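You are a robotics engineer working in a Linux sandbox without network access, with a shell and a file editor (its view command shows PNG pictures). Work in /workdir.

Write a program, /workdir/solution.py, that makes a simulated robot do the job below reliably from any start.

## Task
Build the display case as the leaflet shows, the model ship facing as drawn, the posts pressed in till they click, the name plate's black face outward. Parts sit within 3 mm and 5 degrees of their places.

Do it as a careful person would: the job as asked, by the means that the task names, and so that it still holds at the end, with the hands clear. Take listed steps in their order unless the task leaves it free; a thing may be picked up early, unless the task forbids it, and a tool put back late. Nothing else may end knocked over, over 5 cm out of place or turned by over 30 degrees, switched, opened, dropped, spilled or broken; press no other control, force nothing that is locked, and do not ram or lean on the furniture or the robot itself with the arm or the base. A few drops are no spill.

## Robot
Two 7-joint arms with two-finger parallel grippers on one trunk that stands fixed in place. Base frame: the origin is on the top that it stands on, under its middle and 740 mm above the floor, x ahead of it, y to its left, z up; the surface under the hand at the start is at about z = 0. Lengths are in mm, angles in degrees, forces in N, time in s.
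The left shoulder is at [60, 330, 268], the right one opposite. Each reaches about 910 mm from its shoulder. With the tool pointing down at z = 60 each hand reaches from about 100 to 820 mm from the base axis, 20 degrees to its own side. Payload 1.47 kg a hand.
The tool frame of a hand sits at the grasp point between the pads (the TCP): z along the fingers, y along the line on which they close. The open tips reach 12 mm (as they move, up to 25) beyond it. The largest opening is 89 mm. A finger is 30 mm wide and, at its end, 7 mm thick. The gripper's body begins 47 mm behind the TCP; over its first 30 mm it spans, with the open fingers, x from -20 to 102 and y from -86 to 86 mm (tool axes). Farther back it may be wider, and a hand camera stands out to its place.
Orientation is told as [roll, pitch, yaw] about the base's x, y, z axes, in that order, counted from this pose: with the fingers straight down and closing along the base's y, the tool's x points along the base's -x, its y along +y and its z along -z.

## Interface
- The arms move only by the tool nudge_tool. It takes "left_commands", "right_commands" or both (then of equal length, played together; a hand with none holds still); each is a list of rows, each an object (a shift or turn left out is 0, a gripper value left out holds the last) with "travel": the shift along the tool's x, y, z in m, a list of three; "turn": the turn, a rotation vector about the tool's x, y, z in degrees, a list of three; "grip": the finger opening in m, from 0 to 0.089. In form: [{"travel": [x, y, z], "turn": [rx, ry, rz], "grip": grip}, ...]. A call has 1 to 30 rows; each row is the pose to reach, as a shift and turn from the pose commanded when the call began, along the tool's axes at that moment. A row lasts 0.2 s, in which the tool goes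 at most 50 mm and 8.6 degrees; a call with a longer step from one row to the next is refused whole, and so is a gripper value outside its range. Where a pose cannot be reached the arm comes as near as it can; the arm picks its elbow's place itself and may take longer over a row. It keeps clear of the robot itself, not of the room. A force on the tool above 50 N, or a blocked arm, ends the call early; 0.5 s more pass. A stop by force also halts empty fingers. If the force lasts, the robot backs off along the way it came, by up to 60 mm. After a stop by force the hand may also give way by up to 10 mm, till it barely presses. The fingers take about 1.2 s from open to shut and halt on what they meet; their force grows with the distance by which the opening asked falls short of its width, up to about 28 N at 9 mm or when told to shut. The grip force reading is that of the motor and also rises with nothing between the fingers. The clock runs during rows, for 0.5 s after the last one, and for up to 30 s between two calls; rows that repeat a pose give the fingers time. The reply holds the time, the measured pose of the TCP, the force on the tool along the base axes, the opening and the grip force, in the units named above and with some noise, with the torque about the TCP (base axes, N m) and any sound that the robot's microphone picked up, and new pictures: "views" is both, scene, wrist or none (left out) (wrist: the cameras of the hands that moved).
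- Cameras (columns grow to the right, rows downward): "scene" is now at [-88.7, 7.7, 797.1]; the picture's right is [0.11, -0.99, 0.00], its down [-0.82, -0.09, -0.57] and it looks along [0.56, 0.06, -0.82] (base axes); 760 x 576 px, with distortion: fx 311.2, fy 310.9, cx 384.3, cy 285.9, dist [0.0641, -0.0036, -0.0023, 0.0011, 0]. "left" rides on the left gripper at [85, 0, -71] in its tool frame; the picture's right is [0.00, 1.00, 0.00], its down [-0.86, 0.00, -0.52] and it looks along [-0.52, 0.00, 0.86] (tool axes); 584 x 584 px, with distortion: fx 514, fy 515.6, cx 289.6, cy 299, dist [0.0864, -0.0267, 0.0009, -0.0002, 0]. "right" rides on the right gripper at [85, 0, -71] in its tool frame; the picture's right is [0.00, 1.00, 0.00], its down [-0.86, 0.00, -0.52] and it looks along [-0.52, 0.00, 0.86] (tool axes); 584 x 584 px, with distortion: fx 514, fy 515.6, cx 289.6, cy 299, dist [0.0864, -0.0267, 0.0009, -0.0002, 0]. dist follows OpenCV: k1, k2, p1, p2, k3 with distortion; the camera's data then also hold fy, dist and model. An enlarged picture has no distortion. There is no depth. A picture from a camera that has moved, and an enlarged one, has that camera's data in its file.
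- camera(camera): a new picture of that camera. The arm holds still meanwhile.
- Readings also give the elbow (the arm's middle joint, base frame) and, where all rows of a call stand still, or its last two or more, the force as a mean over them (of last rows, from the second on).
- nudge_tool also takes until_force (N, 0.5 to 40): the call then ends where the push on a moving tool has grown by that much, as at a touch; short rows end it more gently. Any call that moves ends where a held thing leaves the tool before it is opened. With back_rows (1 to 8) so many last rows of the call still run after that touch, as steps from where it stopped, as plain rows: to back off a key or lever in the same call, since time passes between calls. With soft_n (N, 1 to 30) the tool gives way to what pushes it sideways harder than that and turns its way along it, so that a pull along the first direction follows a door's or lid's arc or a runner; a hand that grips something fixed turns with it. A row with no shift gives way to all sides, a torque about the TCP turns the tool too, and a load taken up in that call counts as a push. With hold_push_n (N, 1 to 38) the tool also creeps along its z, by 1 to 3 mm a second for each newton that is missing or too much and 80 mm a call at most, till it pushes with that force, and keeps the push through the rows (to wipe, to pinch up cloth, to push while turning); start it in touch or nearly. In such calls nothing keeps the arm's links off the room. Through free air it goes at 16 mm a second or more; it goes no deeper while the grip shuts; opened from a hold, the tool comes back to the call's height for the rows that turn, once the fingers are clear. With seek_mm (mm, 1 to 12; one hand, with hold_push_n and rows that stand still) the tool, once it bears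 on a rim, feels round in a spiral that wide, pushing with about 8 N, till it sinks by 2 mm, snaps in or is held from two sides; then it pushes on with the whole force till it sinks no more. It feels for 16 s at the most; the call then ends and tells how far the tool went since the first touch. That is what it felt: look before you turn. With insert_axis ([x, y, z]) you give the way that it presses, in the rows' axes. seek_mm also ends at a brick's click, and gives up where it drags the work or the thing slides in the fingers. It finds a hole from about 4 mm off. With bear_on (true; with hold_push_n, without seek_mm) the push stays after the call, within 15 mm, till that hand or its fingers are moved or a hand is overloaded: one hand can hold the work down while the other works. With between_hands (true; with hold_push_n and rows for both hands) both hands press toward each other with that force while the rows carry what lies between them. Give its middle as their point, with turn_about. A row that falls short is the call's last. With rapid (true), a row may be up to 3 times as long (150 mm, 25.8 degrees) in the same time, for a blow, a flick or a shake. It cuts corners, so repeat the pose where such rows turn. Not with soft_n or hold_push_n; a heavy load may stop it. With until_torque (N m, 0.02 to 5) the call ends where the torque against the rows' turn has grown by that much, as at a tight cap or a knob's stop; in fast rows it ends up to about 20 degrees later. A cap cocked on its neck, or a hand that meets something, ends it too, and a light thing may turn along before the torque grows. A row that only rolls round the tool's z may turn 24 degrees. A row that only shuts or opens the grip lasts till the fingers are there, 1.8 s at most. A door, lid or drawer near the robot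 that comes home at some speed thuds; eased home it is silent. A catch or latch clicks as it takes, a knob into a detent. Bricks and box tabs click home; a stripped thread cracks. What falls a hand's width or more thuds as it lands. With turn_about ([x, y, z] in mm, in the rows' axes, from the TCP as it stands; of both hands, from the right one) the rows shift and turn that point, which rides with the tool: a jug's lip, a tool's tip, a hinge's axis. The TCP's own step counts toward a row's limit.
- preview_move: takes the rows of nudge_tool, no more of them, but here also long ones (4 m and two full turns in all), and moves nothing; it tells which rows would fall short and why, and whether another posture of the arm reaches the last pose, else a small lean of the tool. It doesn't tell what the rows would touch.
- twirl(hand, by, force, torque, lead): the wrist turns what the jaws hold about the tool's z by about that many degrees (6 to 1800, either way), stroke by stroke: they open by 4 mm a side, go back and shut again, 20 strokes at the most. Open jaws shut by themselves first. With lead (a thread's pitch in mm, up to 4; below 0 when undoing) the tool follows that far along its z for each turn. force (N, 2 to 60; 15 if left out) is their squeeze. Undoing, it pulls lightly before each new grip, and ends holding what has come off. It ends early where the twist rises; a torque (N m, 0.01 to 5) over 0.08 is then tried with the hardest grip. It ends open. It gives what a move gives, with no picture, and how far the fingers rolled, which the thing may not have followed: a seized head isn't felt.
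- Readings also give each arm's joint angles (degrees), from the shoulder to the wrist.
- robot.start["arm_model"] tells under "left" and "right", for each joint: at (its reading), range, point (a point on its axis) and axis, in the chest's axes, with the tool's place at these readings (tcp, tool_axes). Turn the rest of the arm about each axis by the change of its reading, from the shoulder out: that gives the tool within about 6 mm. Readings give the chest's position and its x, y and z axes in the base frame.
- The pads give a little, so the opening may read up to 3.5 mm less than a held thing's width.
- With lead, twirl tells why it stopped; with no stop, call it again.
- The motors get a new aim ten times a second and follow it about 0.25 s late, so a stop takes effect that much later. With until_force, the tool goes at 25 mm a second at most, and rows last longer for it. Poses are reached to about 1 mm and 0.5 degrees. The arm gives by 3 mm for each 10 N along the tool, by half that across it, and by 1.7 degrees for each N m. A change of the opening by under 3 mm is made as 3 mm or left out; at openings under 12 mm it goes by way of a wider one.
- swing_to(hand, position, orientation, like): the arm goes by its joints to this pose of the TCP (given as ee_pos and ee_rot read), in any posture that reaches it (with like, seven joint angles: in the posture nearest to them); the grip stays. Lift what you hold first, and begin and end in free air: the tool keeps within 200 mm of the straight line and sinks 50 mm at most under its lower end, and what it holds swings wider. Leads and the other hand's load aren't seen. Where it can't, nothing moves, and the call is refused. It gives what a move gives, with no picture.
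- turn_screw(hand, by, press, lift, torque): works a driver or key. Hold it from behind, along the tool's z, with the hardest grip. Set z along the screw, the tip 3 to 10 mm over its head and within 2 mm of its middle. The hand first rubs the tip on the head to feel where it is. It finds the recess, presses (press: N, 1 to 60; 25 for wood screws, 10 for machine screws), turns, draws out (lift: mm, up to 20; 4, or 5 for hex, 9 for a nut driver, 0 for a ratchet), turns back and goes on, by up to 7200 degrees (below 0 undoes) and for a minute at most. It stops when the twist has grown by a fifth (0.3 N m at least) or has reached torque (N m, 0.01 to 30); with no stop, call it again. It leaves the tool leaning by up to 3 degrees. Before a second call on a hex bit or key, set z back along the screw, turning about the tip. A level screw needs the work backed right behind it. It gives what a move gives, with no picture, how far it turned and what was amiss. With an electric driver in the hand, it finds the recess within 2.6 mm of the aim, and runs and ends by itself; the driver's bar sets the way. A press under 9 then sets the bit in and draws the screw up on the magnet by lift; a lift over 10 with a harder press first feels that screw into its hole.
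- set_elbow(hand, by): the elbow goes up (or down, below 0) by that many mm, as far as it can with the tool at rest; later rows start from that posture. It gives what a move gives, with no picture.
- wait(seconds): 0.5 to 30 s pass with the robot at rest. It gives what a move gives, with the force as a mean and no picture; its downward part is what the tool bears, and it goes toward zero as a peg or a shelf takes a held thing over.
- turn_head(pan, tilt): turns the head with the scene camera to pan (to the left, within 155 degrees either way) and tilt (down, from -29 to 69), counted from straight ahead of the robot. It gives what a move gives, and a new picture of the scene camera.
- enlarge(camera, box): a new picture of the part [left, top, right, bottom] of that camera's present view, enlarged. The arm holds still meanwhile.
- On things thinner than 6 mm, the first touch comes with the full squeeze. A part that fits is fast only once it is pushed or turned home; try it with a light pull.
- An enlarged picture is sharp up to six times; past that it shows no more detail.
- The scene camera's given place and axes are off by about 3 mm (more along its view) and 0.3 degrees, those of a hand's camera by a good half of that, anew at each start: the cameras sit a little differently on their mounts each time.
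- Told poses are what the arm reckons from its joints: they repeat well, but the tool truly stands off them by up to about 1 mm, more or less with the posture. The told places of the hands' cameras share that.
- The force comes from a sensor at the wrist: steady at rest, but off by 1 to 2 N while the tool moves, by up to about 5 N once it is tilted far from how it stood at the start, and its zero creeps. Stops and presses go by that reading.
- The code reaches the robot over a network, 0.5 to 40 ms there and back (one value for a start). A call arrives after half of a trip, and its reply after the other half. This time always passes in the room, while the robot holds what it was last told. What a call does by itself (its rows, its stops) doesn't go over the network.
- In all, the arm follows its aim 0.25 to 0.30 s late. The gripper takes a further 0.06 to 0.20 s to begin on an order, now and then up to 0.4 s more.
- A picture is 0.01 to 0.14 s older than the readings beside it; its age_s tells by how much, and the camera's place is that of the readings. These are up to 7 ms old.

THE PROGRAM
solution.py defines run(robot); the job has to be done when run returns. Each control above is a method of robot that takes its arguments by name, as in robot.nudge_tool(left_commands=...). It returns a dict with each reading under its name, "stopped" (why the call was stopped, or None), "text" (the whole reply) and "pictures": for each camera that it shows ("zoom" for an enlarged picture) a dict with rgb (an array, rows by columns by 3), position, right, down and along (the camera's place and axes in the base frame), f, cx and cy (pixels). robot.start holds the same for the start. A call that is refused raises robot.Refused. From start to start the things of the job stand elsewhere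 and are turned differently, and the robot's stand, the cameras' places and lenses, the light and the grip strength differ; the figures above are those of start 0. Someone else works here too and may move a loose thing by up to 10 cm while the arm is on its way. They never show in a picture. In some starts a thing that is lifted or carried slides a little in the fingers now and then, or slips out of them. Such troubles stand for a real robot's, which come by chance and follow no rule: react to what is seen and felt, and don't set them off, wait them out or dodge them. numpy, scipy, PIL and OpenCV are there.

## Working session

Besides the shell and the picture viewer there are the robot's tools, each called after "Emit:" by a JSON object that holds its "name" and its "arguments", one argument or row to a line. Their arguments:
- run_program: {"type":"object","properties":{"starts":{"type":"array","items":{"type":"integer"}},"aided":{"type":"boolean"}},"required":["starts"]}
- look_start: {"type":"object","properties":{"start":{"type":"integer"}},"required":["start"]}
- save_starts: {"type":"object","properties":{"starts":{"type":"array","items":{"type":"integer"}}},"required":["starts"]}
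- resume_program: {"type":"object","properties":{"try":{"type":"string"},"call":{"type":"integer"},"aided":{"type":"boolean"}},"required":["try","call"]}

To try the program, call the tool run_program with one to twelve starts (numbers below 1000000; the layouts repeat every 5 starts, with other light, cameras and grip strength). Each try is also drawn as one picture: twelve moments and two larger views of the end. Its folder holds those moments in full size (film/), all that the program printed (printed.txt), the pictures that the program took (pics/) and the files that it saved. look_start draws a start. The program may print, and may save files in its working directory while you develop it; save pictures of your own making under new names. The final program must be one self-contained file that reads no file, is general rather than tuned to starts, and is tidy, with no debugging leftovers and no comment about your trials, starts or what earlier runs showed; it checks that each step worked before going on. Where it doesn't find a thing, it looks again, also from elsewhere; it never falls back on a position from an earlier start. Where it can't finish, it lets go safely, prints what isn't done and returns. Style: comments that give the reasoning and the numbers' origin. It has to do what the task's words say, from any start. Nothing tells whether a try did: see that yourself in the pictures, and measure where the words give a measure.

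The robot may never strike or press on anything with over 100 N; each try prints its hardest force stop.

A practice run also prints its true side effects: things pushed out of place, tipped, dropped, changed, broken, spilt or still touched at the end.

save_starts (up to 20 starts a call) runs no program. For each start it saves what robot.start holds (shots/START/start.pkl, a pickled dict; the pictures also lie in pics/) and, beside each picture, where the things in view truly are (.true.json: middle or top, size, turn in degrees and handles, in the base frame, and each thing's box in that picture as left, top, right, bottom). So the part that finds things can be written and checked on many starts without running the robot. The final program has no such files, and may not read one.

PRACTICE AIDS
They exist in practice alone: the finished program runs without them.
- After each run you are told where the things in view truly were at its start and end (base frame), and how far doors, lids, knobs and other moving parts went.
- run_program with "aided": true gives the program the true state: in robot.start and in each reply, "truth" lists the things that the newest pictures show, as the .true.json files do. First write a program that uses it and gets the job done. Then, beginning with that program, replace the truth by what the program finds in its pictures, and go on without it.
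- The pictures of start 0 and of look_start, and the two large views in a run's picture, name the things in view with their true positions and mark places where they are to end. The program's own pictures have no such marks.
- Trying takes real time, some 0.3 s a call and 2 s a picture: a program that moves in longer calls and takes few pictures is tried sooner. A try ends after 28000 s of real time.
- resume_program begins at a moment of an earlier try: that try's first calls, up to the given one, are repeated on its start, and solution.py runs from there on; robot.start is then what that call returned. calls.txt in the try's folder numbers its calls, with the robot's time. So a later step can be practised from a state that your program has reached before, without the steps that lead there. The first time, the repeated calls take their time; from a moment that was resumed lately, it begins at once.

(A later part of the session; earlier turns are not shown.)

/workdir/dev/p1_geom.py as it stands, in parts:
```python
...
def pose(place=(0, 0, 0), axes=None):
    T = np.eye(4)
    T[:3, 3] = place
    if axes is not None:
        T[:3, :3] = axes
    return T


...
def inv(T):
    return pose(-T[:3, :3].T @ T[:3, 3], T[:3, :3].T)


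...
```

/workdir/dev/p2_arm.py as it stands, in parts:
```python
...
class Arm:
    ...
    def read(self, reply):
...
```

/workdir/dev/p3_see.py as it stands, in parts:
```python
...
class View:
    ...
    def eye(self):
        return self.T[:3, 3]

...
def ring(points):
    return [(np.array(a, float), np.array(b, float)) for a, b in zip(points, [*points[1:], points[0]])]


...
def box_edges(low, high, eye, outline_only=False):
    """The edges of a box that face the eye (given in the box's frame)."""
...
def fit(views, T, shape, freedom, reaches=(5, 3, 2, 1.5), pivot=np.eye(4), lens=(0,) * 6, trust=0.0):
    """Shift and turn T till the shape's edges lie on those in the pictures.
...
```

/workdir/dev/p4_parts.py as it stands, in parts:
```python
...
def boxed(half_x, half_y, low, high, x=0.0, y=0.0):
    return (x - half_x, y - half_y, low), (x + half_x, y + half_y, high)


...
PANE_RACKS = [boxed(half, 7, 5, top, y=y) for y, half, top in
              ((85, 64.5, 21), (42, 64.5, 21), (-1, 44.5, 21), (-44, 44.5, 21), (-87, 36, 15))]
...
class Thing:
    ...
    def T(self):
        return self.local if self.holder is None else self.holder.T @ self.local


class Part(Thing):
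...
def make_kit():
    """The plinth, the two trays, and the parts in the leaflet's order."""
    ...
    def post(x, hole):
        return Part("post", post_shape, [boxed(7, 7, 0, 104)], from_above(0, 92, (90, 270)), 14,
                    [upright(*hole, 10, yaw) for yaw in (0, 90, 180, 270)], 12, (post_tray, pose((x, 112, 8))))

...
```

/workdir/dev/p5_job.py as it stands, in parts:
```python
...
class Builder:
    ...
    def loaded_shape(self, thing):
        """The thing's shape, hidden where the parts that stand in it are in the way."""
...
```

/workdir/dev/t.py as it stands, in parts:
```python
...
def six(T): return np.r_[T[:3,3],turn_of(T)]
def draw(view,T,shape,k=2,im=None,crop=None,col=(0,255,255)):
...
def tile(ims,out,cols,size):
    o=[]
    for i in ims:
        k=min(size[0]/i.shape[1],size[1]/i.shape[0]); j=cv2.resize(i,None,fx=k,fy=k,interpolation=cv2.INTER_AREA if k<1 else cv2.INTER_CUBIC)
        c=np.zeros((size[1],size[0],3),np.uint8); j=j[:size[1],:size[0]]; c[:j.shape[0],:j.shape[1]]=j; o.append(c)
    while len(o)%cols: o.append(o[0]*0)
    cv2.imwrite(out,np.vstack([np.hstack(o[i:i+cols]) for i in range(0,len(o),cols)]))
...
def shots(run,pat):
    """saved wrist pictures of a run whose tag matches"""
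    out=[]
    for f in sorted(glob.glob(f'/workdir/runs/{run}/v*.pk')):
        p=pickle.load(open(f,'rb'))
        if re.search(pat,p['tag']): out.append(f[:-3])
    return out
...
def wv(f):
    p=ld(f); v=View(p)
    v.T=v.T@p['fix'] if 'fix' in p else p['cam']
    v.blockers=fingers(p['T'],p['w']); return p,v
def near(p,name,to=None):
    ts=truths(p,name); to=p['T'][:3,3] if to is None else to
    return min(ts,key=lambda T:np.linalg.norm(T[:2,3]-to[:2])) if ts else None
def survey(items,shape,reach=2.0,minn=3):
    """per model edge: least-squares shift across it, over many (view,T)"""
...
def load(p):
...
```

```bash
cd /workdir; dev/sm 015; dev/lg runs/015_start13 . 200 | grep -B8 -A2 'left the tool' | head -14
```

```text
015_start12 399 calls; low: settle ship=0.54 follow ship=0.53 settle plinth=0.49 fit still_there=0.25 settle post=0.51 follow name=0.50
  @69 slide ship [-2.6, 0.6, 2.0] [0.1, -3.4, 0.0] 0.52 best 0.53
  @77 insert ship short 4.7
  @292 insert narrow pane short 6.5
  @326 insert wide pane short 7.8
015_start13 377 calls; low: fit still_there=0.14
  @142 slide post [0.8, 0.1, -1.9] [0.2, -0.7, 0.0] 0.54 best 0.67
  @149 insert post short 3.2
  @177 slide post [0.8, -0.0, -1.6] [0.1, -0.7, 0.0] 0.53 best 0.64
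  @180 insert post short 3.5
  @242 insert star backdrop short 3.1
  @318 carry wide pane: stopped in row 6 (right hand): the held thing left the tool; the commanded pose is now the measured one
  @333 pick wide pane: the fingers closed to 0.0 mm, not on the wide pane
  @348 pick wide pane: the fingers closed to 0.0 mm, not on the wide pane
  @362 pick wide pane: the fingers closed to 0.0 mm, not on the wide pane
015_start16 391 calls; low: settle ship=0.07 fit still_there=0.48 follow name=0.50
  @52 pick ship: the ship is not where it was
  @60 pick ship: the left hand cannot reach [746. 373. 225.]
  @378 insert name plate short 7.6
  @383 slide name plate [-2.0, -0.0, 0.1] [0.0, -6.0, -0.0] 0.41 best 0.50
015_start17 381 calls; low: 
  @367 insert name plate short 4.8
  @375 inspect name plate: stopped in row 7 (right hand): the arm was blocked (upper arm on something outside); the commanded pose is now the measured one
015_start18 413 calls; low: settle ship=0.06 fit still_there=0.31 settle post=0.53 follow name=0.49
  @57 pick ship: the ship is not where it was
  @142 slide post [0.4, -0.0, -1.8] [0.1, -0.6, -0.0] 0.54 best 0.70
  @202 slide post [0.9, -0.0, -1.7] [0.1, -0.7, 0.0] 0.50 best 0.60
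  @208 insert post short 3.1
  @270 insert narrow pane short 21.0
  @331 insert wide pane short 6.2
  @400 insert name plate short 7.8
  @405 slide name plate [-1.6, 0.1, 0.4] [-0.0, -3.9, 0.0] 0.49 best 0.49
015_start19 436 calls; low: settle plinth=0.00 fit still_there=0.51 fit inspect=0.19 settle post=0.49 follow post=0.54 settle lid=0.14 follow lid=0.30
  @105 insert post short 3.3
  @129 slide post [1.4, 0.2, -1.9] [-0.0, -0.4, 0.0] 0.30 best 0.69
  @135 insert post short 3.3
  @158 slide post [1.1, 0.0, -1.8] [0.1, -0.4, -0.0] 0.36 best 0.54
  @164 insert post short 3.3
  @332 slide lid [2.0, 0.1, 1.0] [0.1, 7.0, -0.5] 0.30 best 0.40
  @340 insert lid short 7.1
  @342 slide lid [2.9, 0.3, -1.5] [-0.1, 5.2, 0.1] 0.23 best 0.34
  @345 insert lid: the lid stops 8 mm over its seat
  @360 insert lid short 8.3
  @365 slide lid [-7.6, -0.1, 6.2] [-0.0, -0.6, -0.1] 0.17 best 0.34
  @365 insert lid: the lid stops 3 mm over its seat
  @380 insert lid short 3.4
  @393 inspect lid: the lid is not seen in its seat
015_start20 397 calls; low: fit still_there=0.15
  @108 insert post short 3.1
  @391 inspect name plate: the right hand cannot reach [574.  20. 225.]
  @393 inspect name plate: the right hand cannot reach [574.  20. 225.]
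  @395 inspect name plate: the right hand cannot reach [574.  20. 225.]
  @396 inspect name plate: the right hand cannot reach [574.  20. 225.]
015_start21 392 calls; low: fit still_there=0.17
  @65 slide ship [1.6, -0.0, 0.4] [-0.0, 2.3, -0.1] 0.59 best 0.59
  @258 insert narrow pane short 5.4
  @377 insert name plate short 6.5
015_start22 388 calls; low: fit still_there=0.41 fit inspect=0.31 settle name=0.32 follow name=0.51
  @132 slide post [0.7, 0.1, -2.0] [-0.1, -0.6, -0.0] 0.53 best 0.70
  @162 slide post [0.6, -0.0, -2.2] [-0.0, -0.9, -0.0] 0.50 best 0.63
  @168 insert post short 3.6
  @192 slide post [0.8, 0.1, -1.6] [-0.1, -0.7, -0.0] 0.52 best 0.60
  @370 insert name plate short 7.5
015_start23 401 calls; low: fit still_there=0.12 fit inspect=0.50 follow post=0.50 settle name=0.50
  @131 slide post [1.1, 0.1, -2.0] [0.0, -0.7, -0.0] 0.51 best 0.58
  @138 insert post short 3.7
  @162 slide post [0.8, 0.1, -1.9] [0.0, -0.8, 0.0] 0.53 best 0.60
  @168 insert post short 3.5
312 wait r {'seconds': 0.8} | p=[403.1,-204.4,131.5] r=[0.0,0.0,-92.4] F=[0.3,-0.3,0.6] M=[0.05,0.05,-0.01] w=22.8 gf=0.1  
313 camera {'camera': 'right'} 
#  fit still_there [-0.1,-0.0,0.2,0.0,0.0,-0.0] 0.90
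314 r  n=1 [-0.2,0.1,5.2] | p=[403.4,-204.5,125.8] r=[-0.1,0.0,-92.4] F=[0.0,-0.4,0.4] M=[0.06,0.01,-0.02] w=22.8 gf=0.0  
315 r {'until_force': 8} n=8 [-0.1,-0.0,39.9] | p=[403.9,-205.1,85.8] r=[0.0,0.0,-92.4] F=[-0.2,-0.1,0.5] M=[0.02,-0.03,-0.02] w=22.8 gf=0.1  
316 r  n=1 [0.0,0.0,0.0] g=0.0 | p=[403.8,-205.1,85.6] r=[0.0,0.0,-92.4] F=[-0.4,-0.2,0.3] M=[0.04,-0.02,-0.02] w=2.8 gf=25.2  
317 r  n=6 [-0.0,0.0,-20.0] | p=[404.1,-204.8,106.1] r=[0.0,0.0,-92.4] F=[-0.2,-0.3,-0.1] M=[0.05,-0.01,-0.02] w=2.8 gf=24.7  
# carry wide pane
318 r  n=7 [0.0,0.0,-120.9] | p=[403.3,-204.9,215.1] r=[0.1,0.1,-92.4] F=[-0.1,-0.4,0.0] M=[0.05,0.0,-0.01] w=0.0 gf=22.4 stopped in row 6 (right hand): the held thing left the tool; the commanded pos
#  MISHAP stopped in row 6 (right hand): the held thing left the tool; the commanded pose is now the measured one
# recover wide pane
319 r  n=1 [0.0,0.0,0.0] g=0.023 | p=[403.3,-204.9,215.0] r=[0.1,0.1,-92.4] F=[0.3,-0.4,0.0] M=[0.05,0.05,-0.02] w=22.8 gf=0.1  
```

```bash
cd /workdir; dev/lg runs/015_start19 . 190 | grep -vE '^[0-9]+ (wait|camera)' | sed -n '/pick lid/,/MISHAP/p' | head -36; cat > /tmp/a.py <<'E'
exec(open('/workdir/dev/t.py').read())
B=Builder.__new__(Builder); B.plinth,B.post_tray,B.pane_tray,B.parts=make_kit(); lid=B.parts[-2]
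ims=[]
for f in shots('015_start19','lid')[:4]:
    p,v=wv(f); Tt=near(p,'case lid'); 
    if 'carry' in p['tag']: Tt=p['world']['lid12']
    r=fit([v],Tt,lid.shape,(2,2,.5,0.3,.3,1)); print(f[-4:],[t for t in p['truth'] if t['name']=='case lid'][0],six(r[0]),r[1])
    ims.append(draw(v,r[0],lid.shape,k=1))
tile(ims,'/tmp/o.png',4,(480,480))
E
python3 /tmp/a.py | cut -c1-330
```

```text
# pick lid
314 l  n=1 [0.0,0.0,0.0] g=0.042 | p=[449.7,420.1,329.0] r=[0.0,0.0,-179.9] F=[0.8,0.2,-0.2] M=[-0.02,0.13,0.0] w=42.0 gf=0.1  
315 l  n=1 [0.0,0.0,0.4] | p=[449.7,420.0,329.0] r=[0.0,0.0,-179.9] F=[0.9,0.3,-0.3] M=[-0.04,0.14,0.0] w=42.0 gf=0.1  
316 swing l {'hand': 'left'} | p=[444.0,253.0,224.9] r=[0.1,-0.1,175.5] F=[1.0,0.2,-0.3] M=[-0.03,0.16,0.0] w=42.0 gf=0.1  
317 l  n=1 [0.3,0.7,-0.1] | p=[444.9,251.9,224.8] r=[0.1,-0.2,174.9] F=[0.9,0.2,-0.3] M=[-0.02,0.14,0.0] w=42.0 gf=0.0  
#  settle lid [-2.5,0.2,-0.4,0.2] 0.78
320 l  n=5 [-32.2,-2.5,30.0] | p=[412.7,257.1,195.0] r=[0.1,-0.1,175.0] F=[1.0,0.3,-0.3] M=[-0.03,0.15,0.0] w=42.0 gf=0.0  
321 l  n=6 [-0.3,-0.4,107.3] | p=[412.5,257.8,87.4] r=[0.0,0.1,174.9] F=[0.8,0.2,-0.2] M=[-0.04,0.13,0.0] w=42.0 gf=0.1  
#  settle lid [0.6,-0.3,0.6,-0.1] 0.77
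324 l  n=1 [-0.4,0.8,4.2] | p=[411.5,256.8,83.2] r=[0.0,0.1,174.9] F=[1.0,0.3,-0.2] M=[-0.03,0.15,-0.01] w=42.0 gf=0.0  
325 l {'until_force': 8} n=8 [0.2,-0.1,40.0] | p=[411.8,256.6,43.4] r=[0.0,0.2,174.9] F=[1.0,0.3,-0.3] M=[-0.03,0.15,0.0] w=42.0 gf=0.1  
326 l  n=1 [0.0,0.0,0.0] g=0.0 | p=[411.7,256.7,43.4] r=[0.0,0.2,174.9] F=[0.6,-0.1,0.4] M=[-0.17,0.04,-0.05] w=22.1 gf=28.0  
327 l  n=6 [0.0,0.0,-20.0] | p=[412.2,256.7,63.4] r=[0.0,0.2,174.9] F=[0.9,0.1,-1.6] M=[-0.01,0.14,-0.01] w=21.6 gf=27.7  
# carry lid
328 l  n=8 [-0.0,0.0,-161.7] | p=[411.8,256.8,225.6] r=[0.0,0.2,174.9] F=[0.9,0.2,-1.5] M=[-0.03,0.13,0.0] w=21.6 gf=28.0  
329 l  n=10 [30.5,259.3,0.2] | p=[420.4,-5.1,225.2] r=[-0.2,0.2,-176.6] F=[0.9,0.3,-1.3] M=[-0.04,0.15,0.0] w=21.6 gf=27.3  
330 l  n=1 [0.1,-0.2,-0.1] | p=[420.5,-4.4,225.1] r=[-0.2,0.2,-176.6] F=[1.0,0.3,-1.4] M=[-0.04,0.16,0.0] w=21.6 gf=27.9  
#  follow lid [2.0,0.1,1.0] [0.1,7.0,-0.5] 0.30 best 0.40
#  settle plinth [-0.0,-0.5,0.0,-0.2] 0.68
333 l  n=1 [-25.1,-0.1,30.0] | p=[395.6,-6.1,195.8] r=[0.1,-6.7,-177.0] F=[1.4,-0.3,-0.6] M=[0.05,0.19,-0.01] w=21.6 gf=27.5  
334 l  n=1 [-0.1,-0.1,13.4] | p=[394.0,-6.2,181.8] r=[0.1,-6.8,-177.0] F=[1.1,0.0,-1.3] M=[0.02,0.17,-0.01] w=21.6 gf=27.9  
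#  follow lid [-0.1,0.1,0.2] [0.0,-0.3,0.0] 0.38 best 0.41
#  fit still_there [-0.1,0.0,0.0,0.0,0.0,-0.0] 0.86
337 l {'until_force': 4} n=5 [-0.1,-0.1,24.8] | p=[391.5,-5.8,158.2] r=[0.1,-6.1,-177.0] F=[0.6,-0.1,1.9] M=[-0.01,0.03,0.01] w=21.6 gf=27.7  
# insert lid
338 l {'until_force': 5} n=4 [1.5,-0.1,15.1] | p=[390.7,-6.3,153.4] r=[0.2,-6.1,-177.0] F=[0.7,0.3,1.1] M=[0.04,0.16,0.0] w=21.6 gf=27.1 TOUCH 
339 l {'until_force': 8} n=3 [1.1,-0.0,11.1] | p=[390.8,-6.2,153.4] r=[0.2,-6.2,-177.0] F=[0.8,0.0,0.0] M=[-0.08,0.1,0.0] w=21.6 gf=28.2 TOUCH 
340 l {'until_force': 12} n=3 [1.1,-0.0,11.1] | p=[391.1,-6.4,153.4] r=[0.2,-6.1,-177.0] F=[0.6,0.4,0.7] M=[-0.11,0.12,0.0] w=21.6 gf=28.1 TOUCH 
#  short 7.1
#  follow lid [2.9,0.3,-1.5] [-0.1,5.2,0.1] 0.23 best 0.34
343 l {'hold_push_n': 10,'seek_mm': 4,'insert_axis': [0.11257279677810988,-0.002254235558172873,0.993640922993615]} n=4 [0.0,0.0,0.0] | p=[392.2,-5.8,152.9] r=[0.1,-6.2,-176.9] F=[2.0,0.9,6.
#  follow lid [-0.5,-0.1,-0.1] [0.1,-0.1,0.1] 0.30 best 0.34
#  MISHAP the lid stops 8 mm over its seat
# pick lid
395 l  n=1 [0.0,0.0,0.0] g=0.042 | p=[420.1,-5.4,224.5] r=[-0.3,-0.2,-179.9] F=[1.0,-0.1,-0.2] M=[0.02,0.14,-0.01] w=41.5 gf=0.1  
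396 swing l {'hand': 'left'} | p=[383.6,4.7,224.3] r=[-0.1,-0.2,94.4] F=[1.1,-0.2,-0.3] M=[0.03,0.17,-0.01] w=41.5 gf=0.0  
v319 {'name': 'case lid', 'centre': [412.0, 257.0, 20.0], 'size': [146.0, 106.0, 30.0], 'yaw': 85.0, 'tilt': 0, 'foot_top_z': [5.0, 35.0]} [412.35 257.54   4.68  -0.03  -0.04  85.36] 0.7828990497853933
v323 {'name': 'case lid', 'centre': [412.0, 257.0, 20.0], 'size': [146.0, 106.0, 30.0], 'yaw': 85.0, 'tilt': 0, 'foot_top_z': [5.0, 35.0]} [412.   256.95   5.31  -0.01  -0.08  85.29] 0.7475683745185269
v332 {'name': 'case lid', 'centre': [421.0, -4.0, 200.0], 'size': [146.0, 106.0, 30.0], 'yaw': 101.0, 'tilt': 0, 'foot_top_z': [185.0, 216.0]} [420.68  -4.62 186.37   0.09   0.26 -86.49] 0.18640909435875566
v336 {'name': 'case lid', 'centre': [391.0, -6.0, 157.0], 'size': [146.0, 106.0, 30.0], 'yaw': 100.0, 'tilt': 7, 'foot_top_z': [135.0, 179.0]} [391.63  -6.   142.35   0.09   0.22 -86.03] 0.38345979196491564
```

View /tmp/o.png

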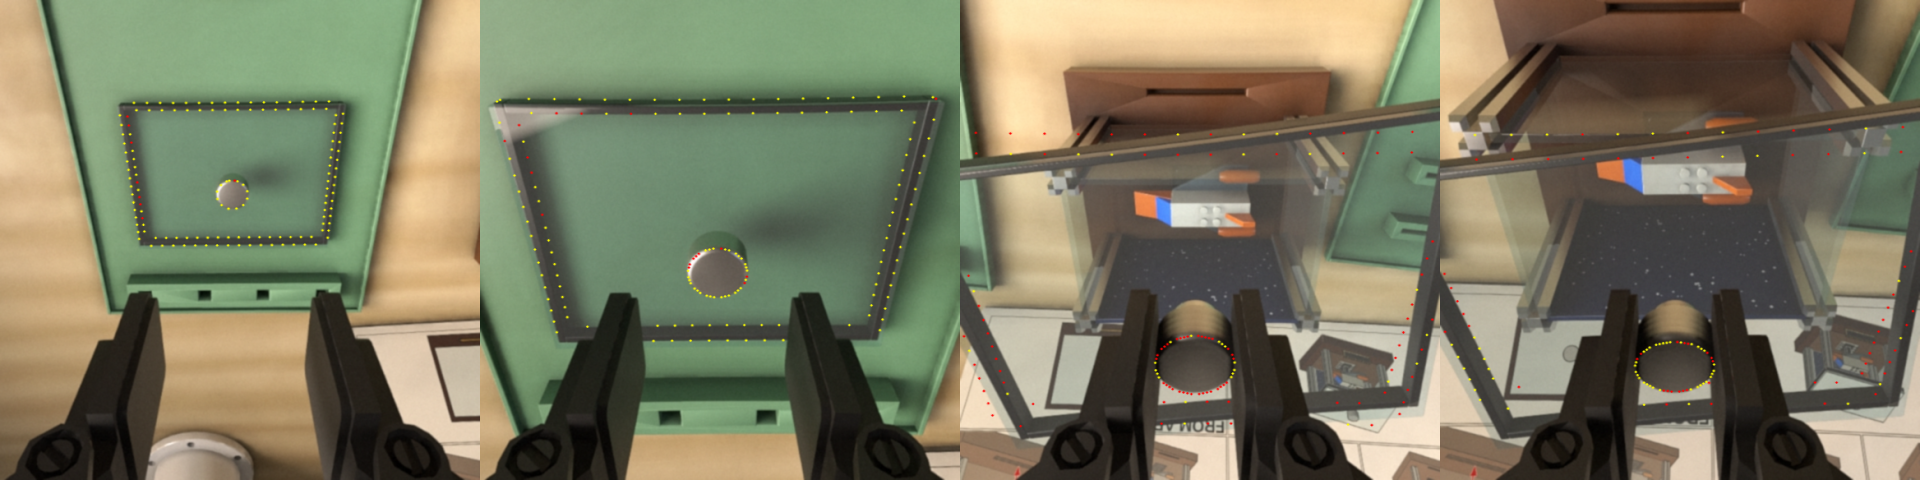

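```bash
cd /workdir; cat > /tmp/a.py <<'E'
exec(open('/workdir/dev/t.py').read())
B=Builder.__new__(Builder); B.plinth,B.post_tray,B.pane_tray,B.parts=make_kit(); post=B.parts[1]; plate=B.parts[-1]
ims=[];items=[];it2=[]
for run in ['015_start%d'%i for i in (16,17,19,20,22,23)]:
    for f in shots(run,'carry post'):
        p,v=wv(f); T=p['T']@inv(post.grasps[0]); T=T@pose((0,0,0)); 
        r=fit([v],T,post.shape,(.5,.5,.2,0.2,.2,.2),(6,4,2.5,1.5)); items.append((v,r[0]))
    for f in shots(run,'carry name'):
        p,v=wv(f); T=p['T']@inv(plate.grasps[0])
        r=fit([v],T,plate.shape,(.5,.5,.5,0.2,.2,.2),(6,4,2.5,1.5)); it2.append((v,r[0])); print(run,six(inv(T)@r[0]),r[1])
survey(items,post.shape,reach=4); print(); survey(it2,plate.shape,reach=5)
for i in (1,30): ims.append(draw(*items[i],post.shape,k=3,crop=25))
for i in (1,6): ims.append(draw(*it2[i],plate.shape,k=3,crop=25))
tile(ims[:2],'/tmp/o1.png',2,(500,900)); tile(ims[2:],'/tmp/o2.png',1,(900,450))
cv2.imwrite('/tmp/o.png',np.hstack([cv2.imread('/tmp/o1.png'),cv2.imread('/tmp/o2.png')]))
E
python3 /tmp/a.py | cut -c1-330
```

```text
015_start16 [-0.23  0.41 -0.44 -0.   -0.03  0.02] 0.5469601342515604
015_start16 [-0.19 -0.09 -0.26  0.01 -0.07  0.04] 0.49377207717386906
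015_start17 [-0.25  1.    0.16 -0.01 -0.03  0.01] 0.5784176525459243
015_start17 [-0.22  0.68  0.33 -0.   -0.04  0.02] 0.45770772712660357
015_start20 [-0.3   0.47 -0.4   0.01 -0.    0.  ] 0.749305969994356
015_start20 [-0.27  0.02 -0.26  0.01  0.04 -0.02] 0.4957679054018693
015_start22 [-0.14  0.8   0.11 -0.01  0.03 -0.01] 0.6875868470785257
015_start22 [-0.08  0.37  0.3  -0.    0.07 -0.03] 0.41284725503727904
015_start23 [-0.42  0.27 -0.5   0.02 -0.01  0.01] 0.7794678083965805
015_start23 [-0.36 -0.11 -0.34  0.01 -0.06  0.04] 0.5531899631777002
-7 -7 12 | -7 -7 101  n 48 d [-0.  -0.1 -0. ] r 0.1 s 0.237
-7 -7 12 | 7 -7 12  n 48 d [-0.  -0.3  0. ] r 0.4 s 0.206
-7 -7 101 | -7 -2 101  n 48 d [ 0.2  0.  -0.5] r 0.6 s 0.176
-7 7 12 | -7 -7 12  n 48 d [-0.3  0.   0.2] r 0.2 s 0.185
-7 7 101 | -7 2 101  n 48 d [-0.   0.   1.4] r 0.6 s 0.186
-5.8 -5.8 104 | -5.8 -3 104  n 48 d [-0.3  0.  -0.4] r 0.4 s 0.348
-5.8 5.8 104 | -5.8 3 104  n 4 d [-0.3 -0.  -0. ] r 0.3 s 0.285
-4.8 -4.8 0.4 | 4.8 -4.8 0.4  n 48 d [-0.  -0.1  0.1] r 0.5 s 0.379
-4.8 4.8 0.4 | -4.8 -4.8 0.4  n 27 d [-0.3  0.  -0. ] r 0.3 s 0.226
-3 -5.8 104 | -5.8 -5.8 104  n 48 d [-0.  -0.3  0.1] r 0.2 s 0.149
-3 -3 104 | 3 -3 104  n 48 d [0.  0.2 0. ] r 0.5 s 0.198
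-3 3 104 | -3 -3 104  n 48 d [0.  0.  0.3] r 0.3 s 0.219
-3 5.8 104 | -5.8 5.8 104  n 48 d [ 0.  -0.2  0.4] r 0.5 s 0.151
-2 -7 101 | -7 -7 101  n 48 d [ 0.  -0.2  0.1] r 0.1 s 0.054
2 -7 101 | 7 -7 101  n 48 d [ 0.  -0.1  0.1] r 0.1 s 0.069
3 -5.8 104 | 5.8 -5.8 104  n 48 d [ 0.  -0.1  0. ] r 0.2 s 0.153
3 -3 104 | 3 3 104  n 48 d [-0.1 -0.   1. ] r 0.3 s 0.215
3 3 104 | -3 3 104  n 48 d [ 0.  -0.3  0.3] r 0.4 s 0.117
3 5.8 104 | 5.8 5.8 104  n 48 d [0.  0.2 0.1] r 0.5 s 0.118
4.8 -4.8 0.4 | 4.8 4.8 0.4  n 20 d [ 0.3 -0.   0.1] r 0.3 s 0.196
5.8 -5.8 104 | 5.8 -3 104  n 48 d [ 0.2 -0.   0.6] r 0.4 s 0.364
5.8 5.8 104 | 5.8 3 104  n 4 d [0.2 0.  0. ] r 0.2 s 0.280
7 -7 12 | 7 -7 101  n 48 d [-0.  -0.5 -0. ] r 0.2 s 0.220
7 -7 12 | 7 7 12  n 48 d [ 0.4 -0.   0.1] r 0.2 s 0.167
7 -7 101 | 7 -2 101  n 48 d [-0.1  0.  -1.2] r 0.7 s 0.227
7 7 101 | 7 2 101  n 48 d [ 0.1 -0.  -1.3] r 0.6 s 0.195

-30 -1.5 0 | -30 -1.5 24  n 10 d [ 0.1 -0.1 -0. ] r 0.3 s 0.183
-30 -1.5 0 | 30 -1.5 0  n 10 d [0.  0.1 0.1] r 0.2 s 0.210
-30 1.5 24 | 30 1.5 24  n 10 d [ 0.  -0.  -0.1] r 0.2 s 0.198
30 -1.5 0 | 30 -1.5 24  n 10 d [-0.1  0.1  0. ] r 0.2 s 0.186
```

View /tmp/o.png

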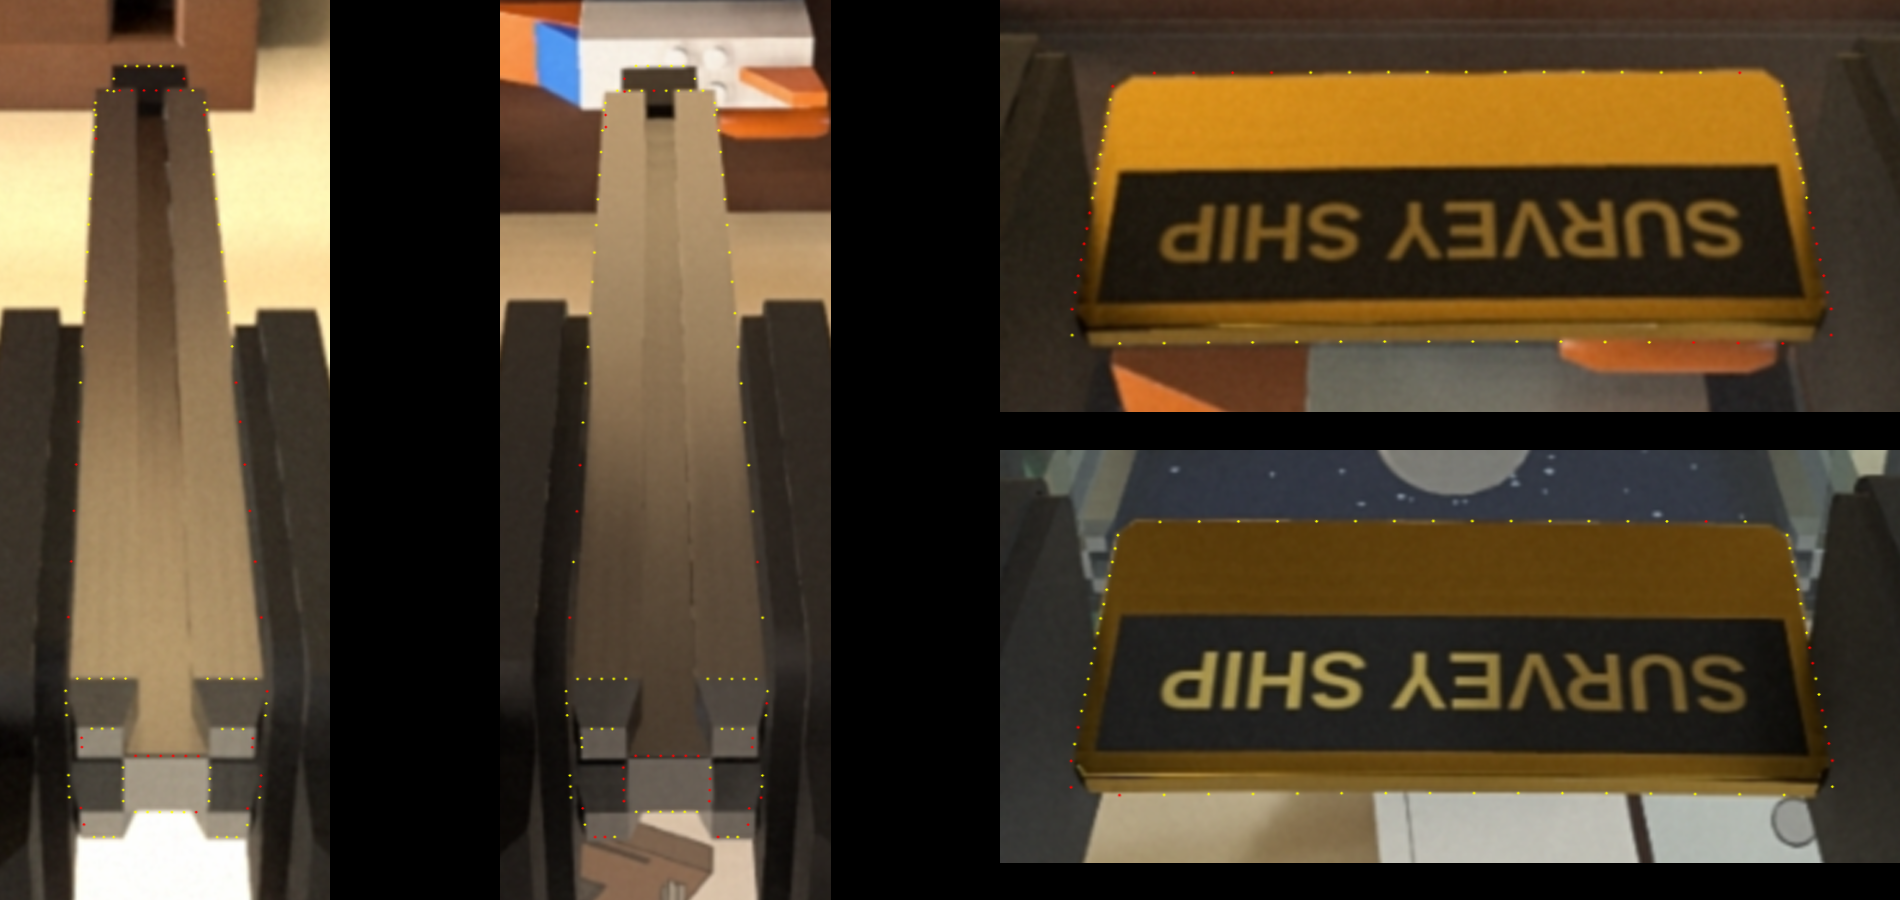

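```bash
cd /workdir; for r in 16 17 22; do dev/lg runs/015_start$r . 175 | grep -vE '^[0-9]+ (wait|camera)' | sed -n '/carry name/,/inspect name/p' | sed -E "s/'insert_axis': \[[^]]*\]//; s/ w=.*gf=[0-9.]*//" | tail -n +4 | grep -v 'settle'; echo; done | head -60
```

```text
368 l  n=1 [0.4,-0.1,0.1] | p=[496.4,171.4,225.4] r=[-0.2,0.1,131.8] F=[0.1,0.1,-1.3] M=[-0.03,0.0,0.0]  
#  follow name plate [-0.8,0.2,0.6] [0.1,-0.7,-0.1] 0.72 best 0.72
371 l  n=6 [74.9,-0.7,30.0] | p=[547.4,115.6,195.7] r=[0.0,-14.2,131.5] F=[0.1,0.4,-1.2] M=[-0.06,0.02,0.02]  
372 l  n=6 [-0.1,0.1,116.1] | p=[527.9,137.0,83.0] r=[0.0,-14.2,131.6] F=[0.1,-0.1,-1.3] M=[0.01,0.02,0.01]  
#  follow name plate [0.1,-0.1,0.2] [0.1,1.2,-0.1] 0.50 best 0.61
#  fit still_there [0.1,-0.2,0.0,0.0,0.0,0.0] 0.90
375 l {'until_force': 4} n=5 [0.8,-0.1,24.9] | p=[524.5,140.7,58.2] r=[0.1,-15.3,131.5] F=[0.1,0.1,-1.3] M=[-0.01,0.03,0.02]  
# insert name plate
376 l {'until_force': 5} n=4 [4.1,-0.1,15.4] | p=[525.4,140.5,54.2] r=[0.1,-15.3,131.5] F=[-0.3,0.3,-0.7] M=[-0.02,0.02,0.02] TOUCH 
377 l {'until_force': 8} n=3 [3.0,-0.1,11.3] | p=[524.7,140.6,54.2] r=[0.1,-15.3,131.5] F=[0.2,0.1,-0.8] M=[-0.02,0.02,0.01] TOUCH 
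378 l {'until_force': 12} n=3 [3.0,-0.1,11.3] | p=[525.4,140.4,54.1] r=[0.0,-15.3,131.5] F=[0.0,0.2,-0.5] M=[-0.03,-0.03,0.01] TOUCH 
#  short 7.6
#  follow name plate [-0.6,0.0,-0.1] [0.0,-1.5,-0.0] 0.71 best 0.71
381 l {'hold_push_n': 10,'seek_mm': 4,} n=4 [0.0,0.0,0.0] | p=[524.3,141.4,45.8] r=[0.1,-15.8,130.
#  follow name plate [-2.0,-0.0,0.1] [0.0,-6.0,-0.0] 0.41 best 0.50
384 l  n=1 [0.0,0.0,0.0] g=0.072 | p=[524.3,141.4,45.7] r=[0.1,-15.8,130.9] F=[0.0,0.2,-0.9] M=[-0.02,0.01,0.02]  
385 l  n=6 [0.0,0.0,-45.0] | p=[532.4,131.9,88.7] r=[0.1,-15.8,130.9] F=[-0.2,0.0,-1.2] M=[0.01,0.0,0.0]  
# inspect name plate

357 r  n=1 [0.1,0.1,-0.2] | p=[471.9,114.4,224.7] r=[0.1,-0.2,164.3] F=[-0.2,0.3,-0.1] M=[-0.04,-0.03,-0.02]  
#  follow name plate [-1.3,0.2,0.7] [0.1,-1.2,-0.1] 0.80 best 0.80
360 r  n=5 [73.9,0.3,30.0] | p=[543.7,93.3,195.2] r=[-0.1,-14.0,163.9] F=[-0.2,0.3,-0.2] M=[-0.02,-0.04,-0.01]  
361 r  n=6 [-0.2,0.0,116.3] | p=[516.3,101.7,81.4] r=[0.0,-13.9,163.9] F=[-0.4,0.6,0.0] M=[-0.07,-0.06,0.0]  
#  follow name plate [0.2,-0.0,-0.1] [0.0,0.7,-0.0] 0.61 best 0.61
#  fit still_there [0.1,-0.0,-0.4,0.0,0.0,0.0] 0.97
364 r {'until_force': 4} n=5 [0.2,-0.1,24.9] | p=[511.1,103.2,57.6] r=[0.3,-14.4,163.9] F=[-0.3,0.4,-0.2] M=[-0.04,-0.04,0.0]  
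# insert name plate
365 r {'until_force': 5} n=4 [4.0,0.0,15.5] | p=[510.5,103.7,52.1] r=[0.3,-14.4,163.7] F=[-0.4,0.7,0.5] M=[-0.09,-0.03,-0.09] TOUCH 
366 r {'until_force': 8} n=3 [2.6,0.0,10.0] | p=[510.4,103.6,52.1] r=[0.3,-14.4,163.6] F=[-0.4,1.0,0.9] M=[-0.11,0.0,-0.09] TOUCH 
367 r {'until_force': 12} n=3 [2.6,0.0,10.0] | p=[510.4,103.4,50.6] r=[0.4,-14.3,163.7] F=[0.0,-0.3,-0.4] M=[-0.07,-0.04,-0.06] TOUCH 
#  short 4.8
#  follow name plate [-1.4,-0.1,-0.5] [0.0,-1.0,-0.0] 0.48 best 0.69
370 r {'hold_push_n': 10,'seek_mm': 4,} n=4 [0.0,0.0,0.0] | p=[510.5,102.8,43.7] r=[0.7,-14.8,163.
#  follow name plate [-0.7,-0.1,-0.3] [0.1,-3.9,-0.1] 0.55 best 0.56
373 r  n=1 [0.0,0.0,0.0] g=0.072 | p=[510.6,103.0,43.7] r=[0.7,-14.8,163.5] F=[-0.3,0.3,0.0] M=[-0.03,-0.04,0.0]  
374 r  n=6 [0.0,-0.0,-45.0] | p=[521.7,100.1,87.6] r=[0.6,-14.7,163.5] F=[-0.6,0.3,0.0] M=[-0.02,-0.07,-0.01]  
# inspect name plate

360 r  n=1 [-0.1,-0.0,0.2] | p=[470.8,113.3,225.1] r=[-0.1,-0.1,163.9] F=[0.0,-0.1,-0.5] M=[0.04,-0.02,0.0]  
#  follow name plate [-1.0,0.1,0.4] [-0.1,-0.8,0.1] 0.80 best 0.80
363 r  n=6 [75.9,-0.4,30.0] | p=[543.5,91.9,195.1] r=[-0.4,-14.2,164.0] F=[-0.3,0.1,-0.4] M=[0.02,-0.05,0.0]  
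364 r  n=6 [-0.0,-0.1,116.6] | p=[515.7,101.4,82.3] r=[-0.4,-14.1,164.0] F=[-0.2,0.1,-0.2] M=[0.02,-0.03,0.0]  
#  follow name plate [0.1,0.0,0.1] [-0.1,0.9,0.1] 0.63 best 0.63
#  fit still_there [0.2,0.0,0.0,0.0,0.0,0.0] 0.88
367 r {'until_force': 4} n=6 [0.5,-0.1,25.0] | p=[510.1,102.0,57.2] r=[-0.2,-15.2,164.0] F=[-0.2,0.0,-0.3] M=[0.03,-0.03,0.0]  
# insert name plate
368 r {'until_force': 5} n=4 [4.2,-0.1,15.3] | p=[511.1,102.5,53.4] r=[-0.2,-15.2,164.0] F=[-0.3,-0.2,0.4] M=[0.05,-0.03,0.0] TOUCH 
369 r {'until_force': 8} n=3 [3.1,-0.1,11.2] | p=[511.7,103.2,53.3] r=[-0.2,-15.2,164.0] F=[0.1,-0.1,0.6] M=[0.04,-0.04,-0.01] TOUCH 
370 r {'until_force': 12} n=3 [3.1,-0.1,11.1] | p=[511.2,102.8,53.3] r=[-0.2,-15.3,164.0] F=[-0.4,-0.1,0.5] M=[0.03,-0.02,0.01] TOUCH 
#  short 7.5
#  follow name plate [-0.1,-0.0,0.0] [-0.0,0.0,0.1] 0.77 best 0.77
373 r {'hold_push_n': 10,'seek_mm': 4,} n=4 [0.0,0.0,0.0] | p=[495.6,112.0,44.5] r=[-0.3,-14.9,166.
#  follow name plate [0.0,0.0,0.8] [-0.1,0.1,0.0] 0.49 best 0.51
376 r  n=1 [0.0,0.0,0.0] g=0.072 | p=[495.7,111.9,44.4] r=[-0.2,-15.0,166.3] F=[-0.3,0.0,0.1] M=[0.03,-0.05,0.0]  
377 r  n=6 [0.0,-0.0,-45.0] | p=[505.7,108.5,82.3] r=[-0.3,-14.9,166.3] F=[-0.3,0.1,0.1] M=[0.0,-0.05,0.0]  
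378 r  n=1 [-0.4,-0.4,-5.7] | p=[506.6,108.8,87.3] r=[-0.2,-14.9,166.3] F=[-0.4,-0.1,0.0] M=[0.03,-0.05,-0.01]  
# inspect name plate
```

```bash
cd /workdir; cat > /tmp/a.py <<'E'
exec(open('/workdir/dev/t.py').read())
B=Builder.__new__(Builder); B.plinth,B.post_tray,B.pane_tray,B.parts=make_kit(); plate=B.parts[-1]
def sh(eye):
    e=box_edges(*boxed(30,1.5,0,24),eye)
    if eye[1]<0: e+=ring([(-28,-1.5,10.5),(28,-1.5,10.5),(28,-1.5,22),(-28,-1.5,22)])
    return e,[]
items=[];it2=[];ims=[]
runs=['015_start%d'%i for i in (12,16,17,18,20,21,22,23)]+['014_start%d'%i for i in (11,14,15)]
for run in runs:
    for f in shots(run,'pick name'):
        p,v=wv(f); load(p)
        T,s,_=fit([v],B.pane_tray.T,B.loaded_shape(B.pane_tray),(1,1,.5,0,0,.5),(4,3,2,1.5))
        v.blockers+=[(T,*r) for r in PANE_RACKS]
        items.append((v,T@pose((0,-87,8))))
    for f in shots(run,'carry name')[:2]:
        p,v=wv(f); it2.append((v,p['T']@inv(plate.grasps[0])))
survey(items,sh,reach=4); print(); survey(items[1::2],sh,reach=4); print(); survey(it2,sh,reach=6)
for i in (2,3,9,19): ims.append(draw(*items[i],sh,k=5,crop=15))
tile(ims,'/tmp/o.png',2,(800,400))
E
python3 /tmp/a.py | cut -c1-330
```

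```text
-30 -1.5 0 | -30 -1.5 24  n 22 d [-0.  -0.1  0. ] r 0.4 s 0.200
-30 -1.5 24 | 30 -1.5 24  n 22 d [-0.  -0.9  0.5] r 0.2 s 0.271
-30 1.5 24 | 30 1.5 24  n 22 d [-0.  -0.2  0.1] r 0.1 s 0.162
-28 -1.5 10.5 | 28 -1.5 10.5  n 22 d [ 0.   1.9 -2.3] r 0.2 s 0.259
-28 -1.5 22 | -28 -1.5 10.5  n 11 d [-0.2 -0.   0. ] r 0.2 s 0.293
28 -1.5 10.5 | 28 -1.5 22  n 11 d [ 0.1 -0.1 -0. ] r 0.3 s 0.258
28 -1.5 22 | -28 -1.5 22  n 22 d [-0.   0.2 -0.2] r 0.1 s 0.302
30 -1.5 0 | 30 -1.5 24  n 22 d [-0.  -0.1  0. ] r 0.3 s 0.179

-30 -1.5 0 | -30 -1.5 24  n 11 d [-0. -0. -0.] r 0.2 s 0.208
-30 -1.5 24 | 30 -1.5 24  n 11 d [ 0.  -0.1 -0.1] r 0.2 s 0.231
-30 1.5 24 | 30 1.5 24  n 11 d [ 0. -0. -0.] r 0.3 s 0.153
-28 -1.5 10.5 | 28 -1.5 10.5  n 11 d [ 0.  -0.3 -0.4] r 0.1 s 0.279
-28 -1.5 22 | -28 -1.5 10.5  n 11 d [-0.2 -0.   0. ] r 0.2 s 0.293
28 -1.5 10.5 | 28 -1.5 22  n 11 d [ 0.1 -0.1 -0. ] r 0.3 s 0.258
28 -1.5 22 | -28 -1.5 22  n 11 d [-0.  0.  0.] r 0.2 s 0.295
30 -1.5 0 | 30 -1.5 24  n 11 d [-0.1 -0.1 -0. ] r 0.3 s 0.199

-30 -1.5 0 | -30 -1.5 24  n 22 d [ 0.1 -0.2 -0. ] r 0.6 s 0.180
-30 -1.5 0 | 30 -1.5 0  n 22 d [ 0.   0.2 -0. ] r 1.1 s 0.212
-30 -1.5 24 | 30 -1.5 24  n 22 d [-0.   0.1  0.4] r 1.4 s 0.247
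-30 1.5 24 | 30 1.5 24  n 22 d [ 0.  -0.  -0.3] r 1.0 s 0.231
-28 -1.5 10.5 | 28 -1.5 10.5  n 22 d [ 0.  -0.1 -0.5] r 1.5 s 0.372
-28 -1.5 22 | -28 -1.5 10.5  n 22 d [-0.3 -0.3  0. ] r 0.7 s 0.342
28 -1.5 10.5 | 28 -1.5 22  n 22 d [-0.1 -0.2 -0. ] r 0.7 s 0.340
28 -1.5 22 | -28 -1.5 22  n 22 d [-0.   0.3  0. ] r 1.6 s 0.331
30 -1.5 0 | 30 -1.5 24  n 22 d [-0.3  0.   0. ] r 0.8 s 0.168
```

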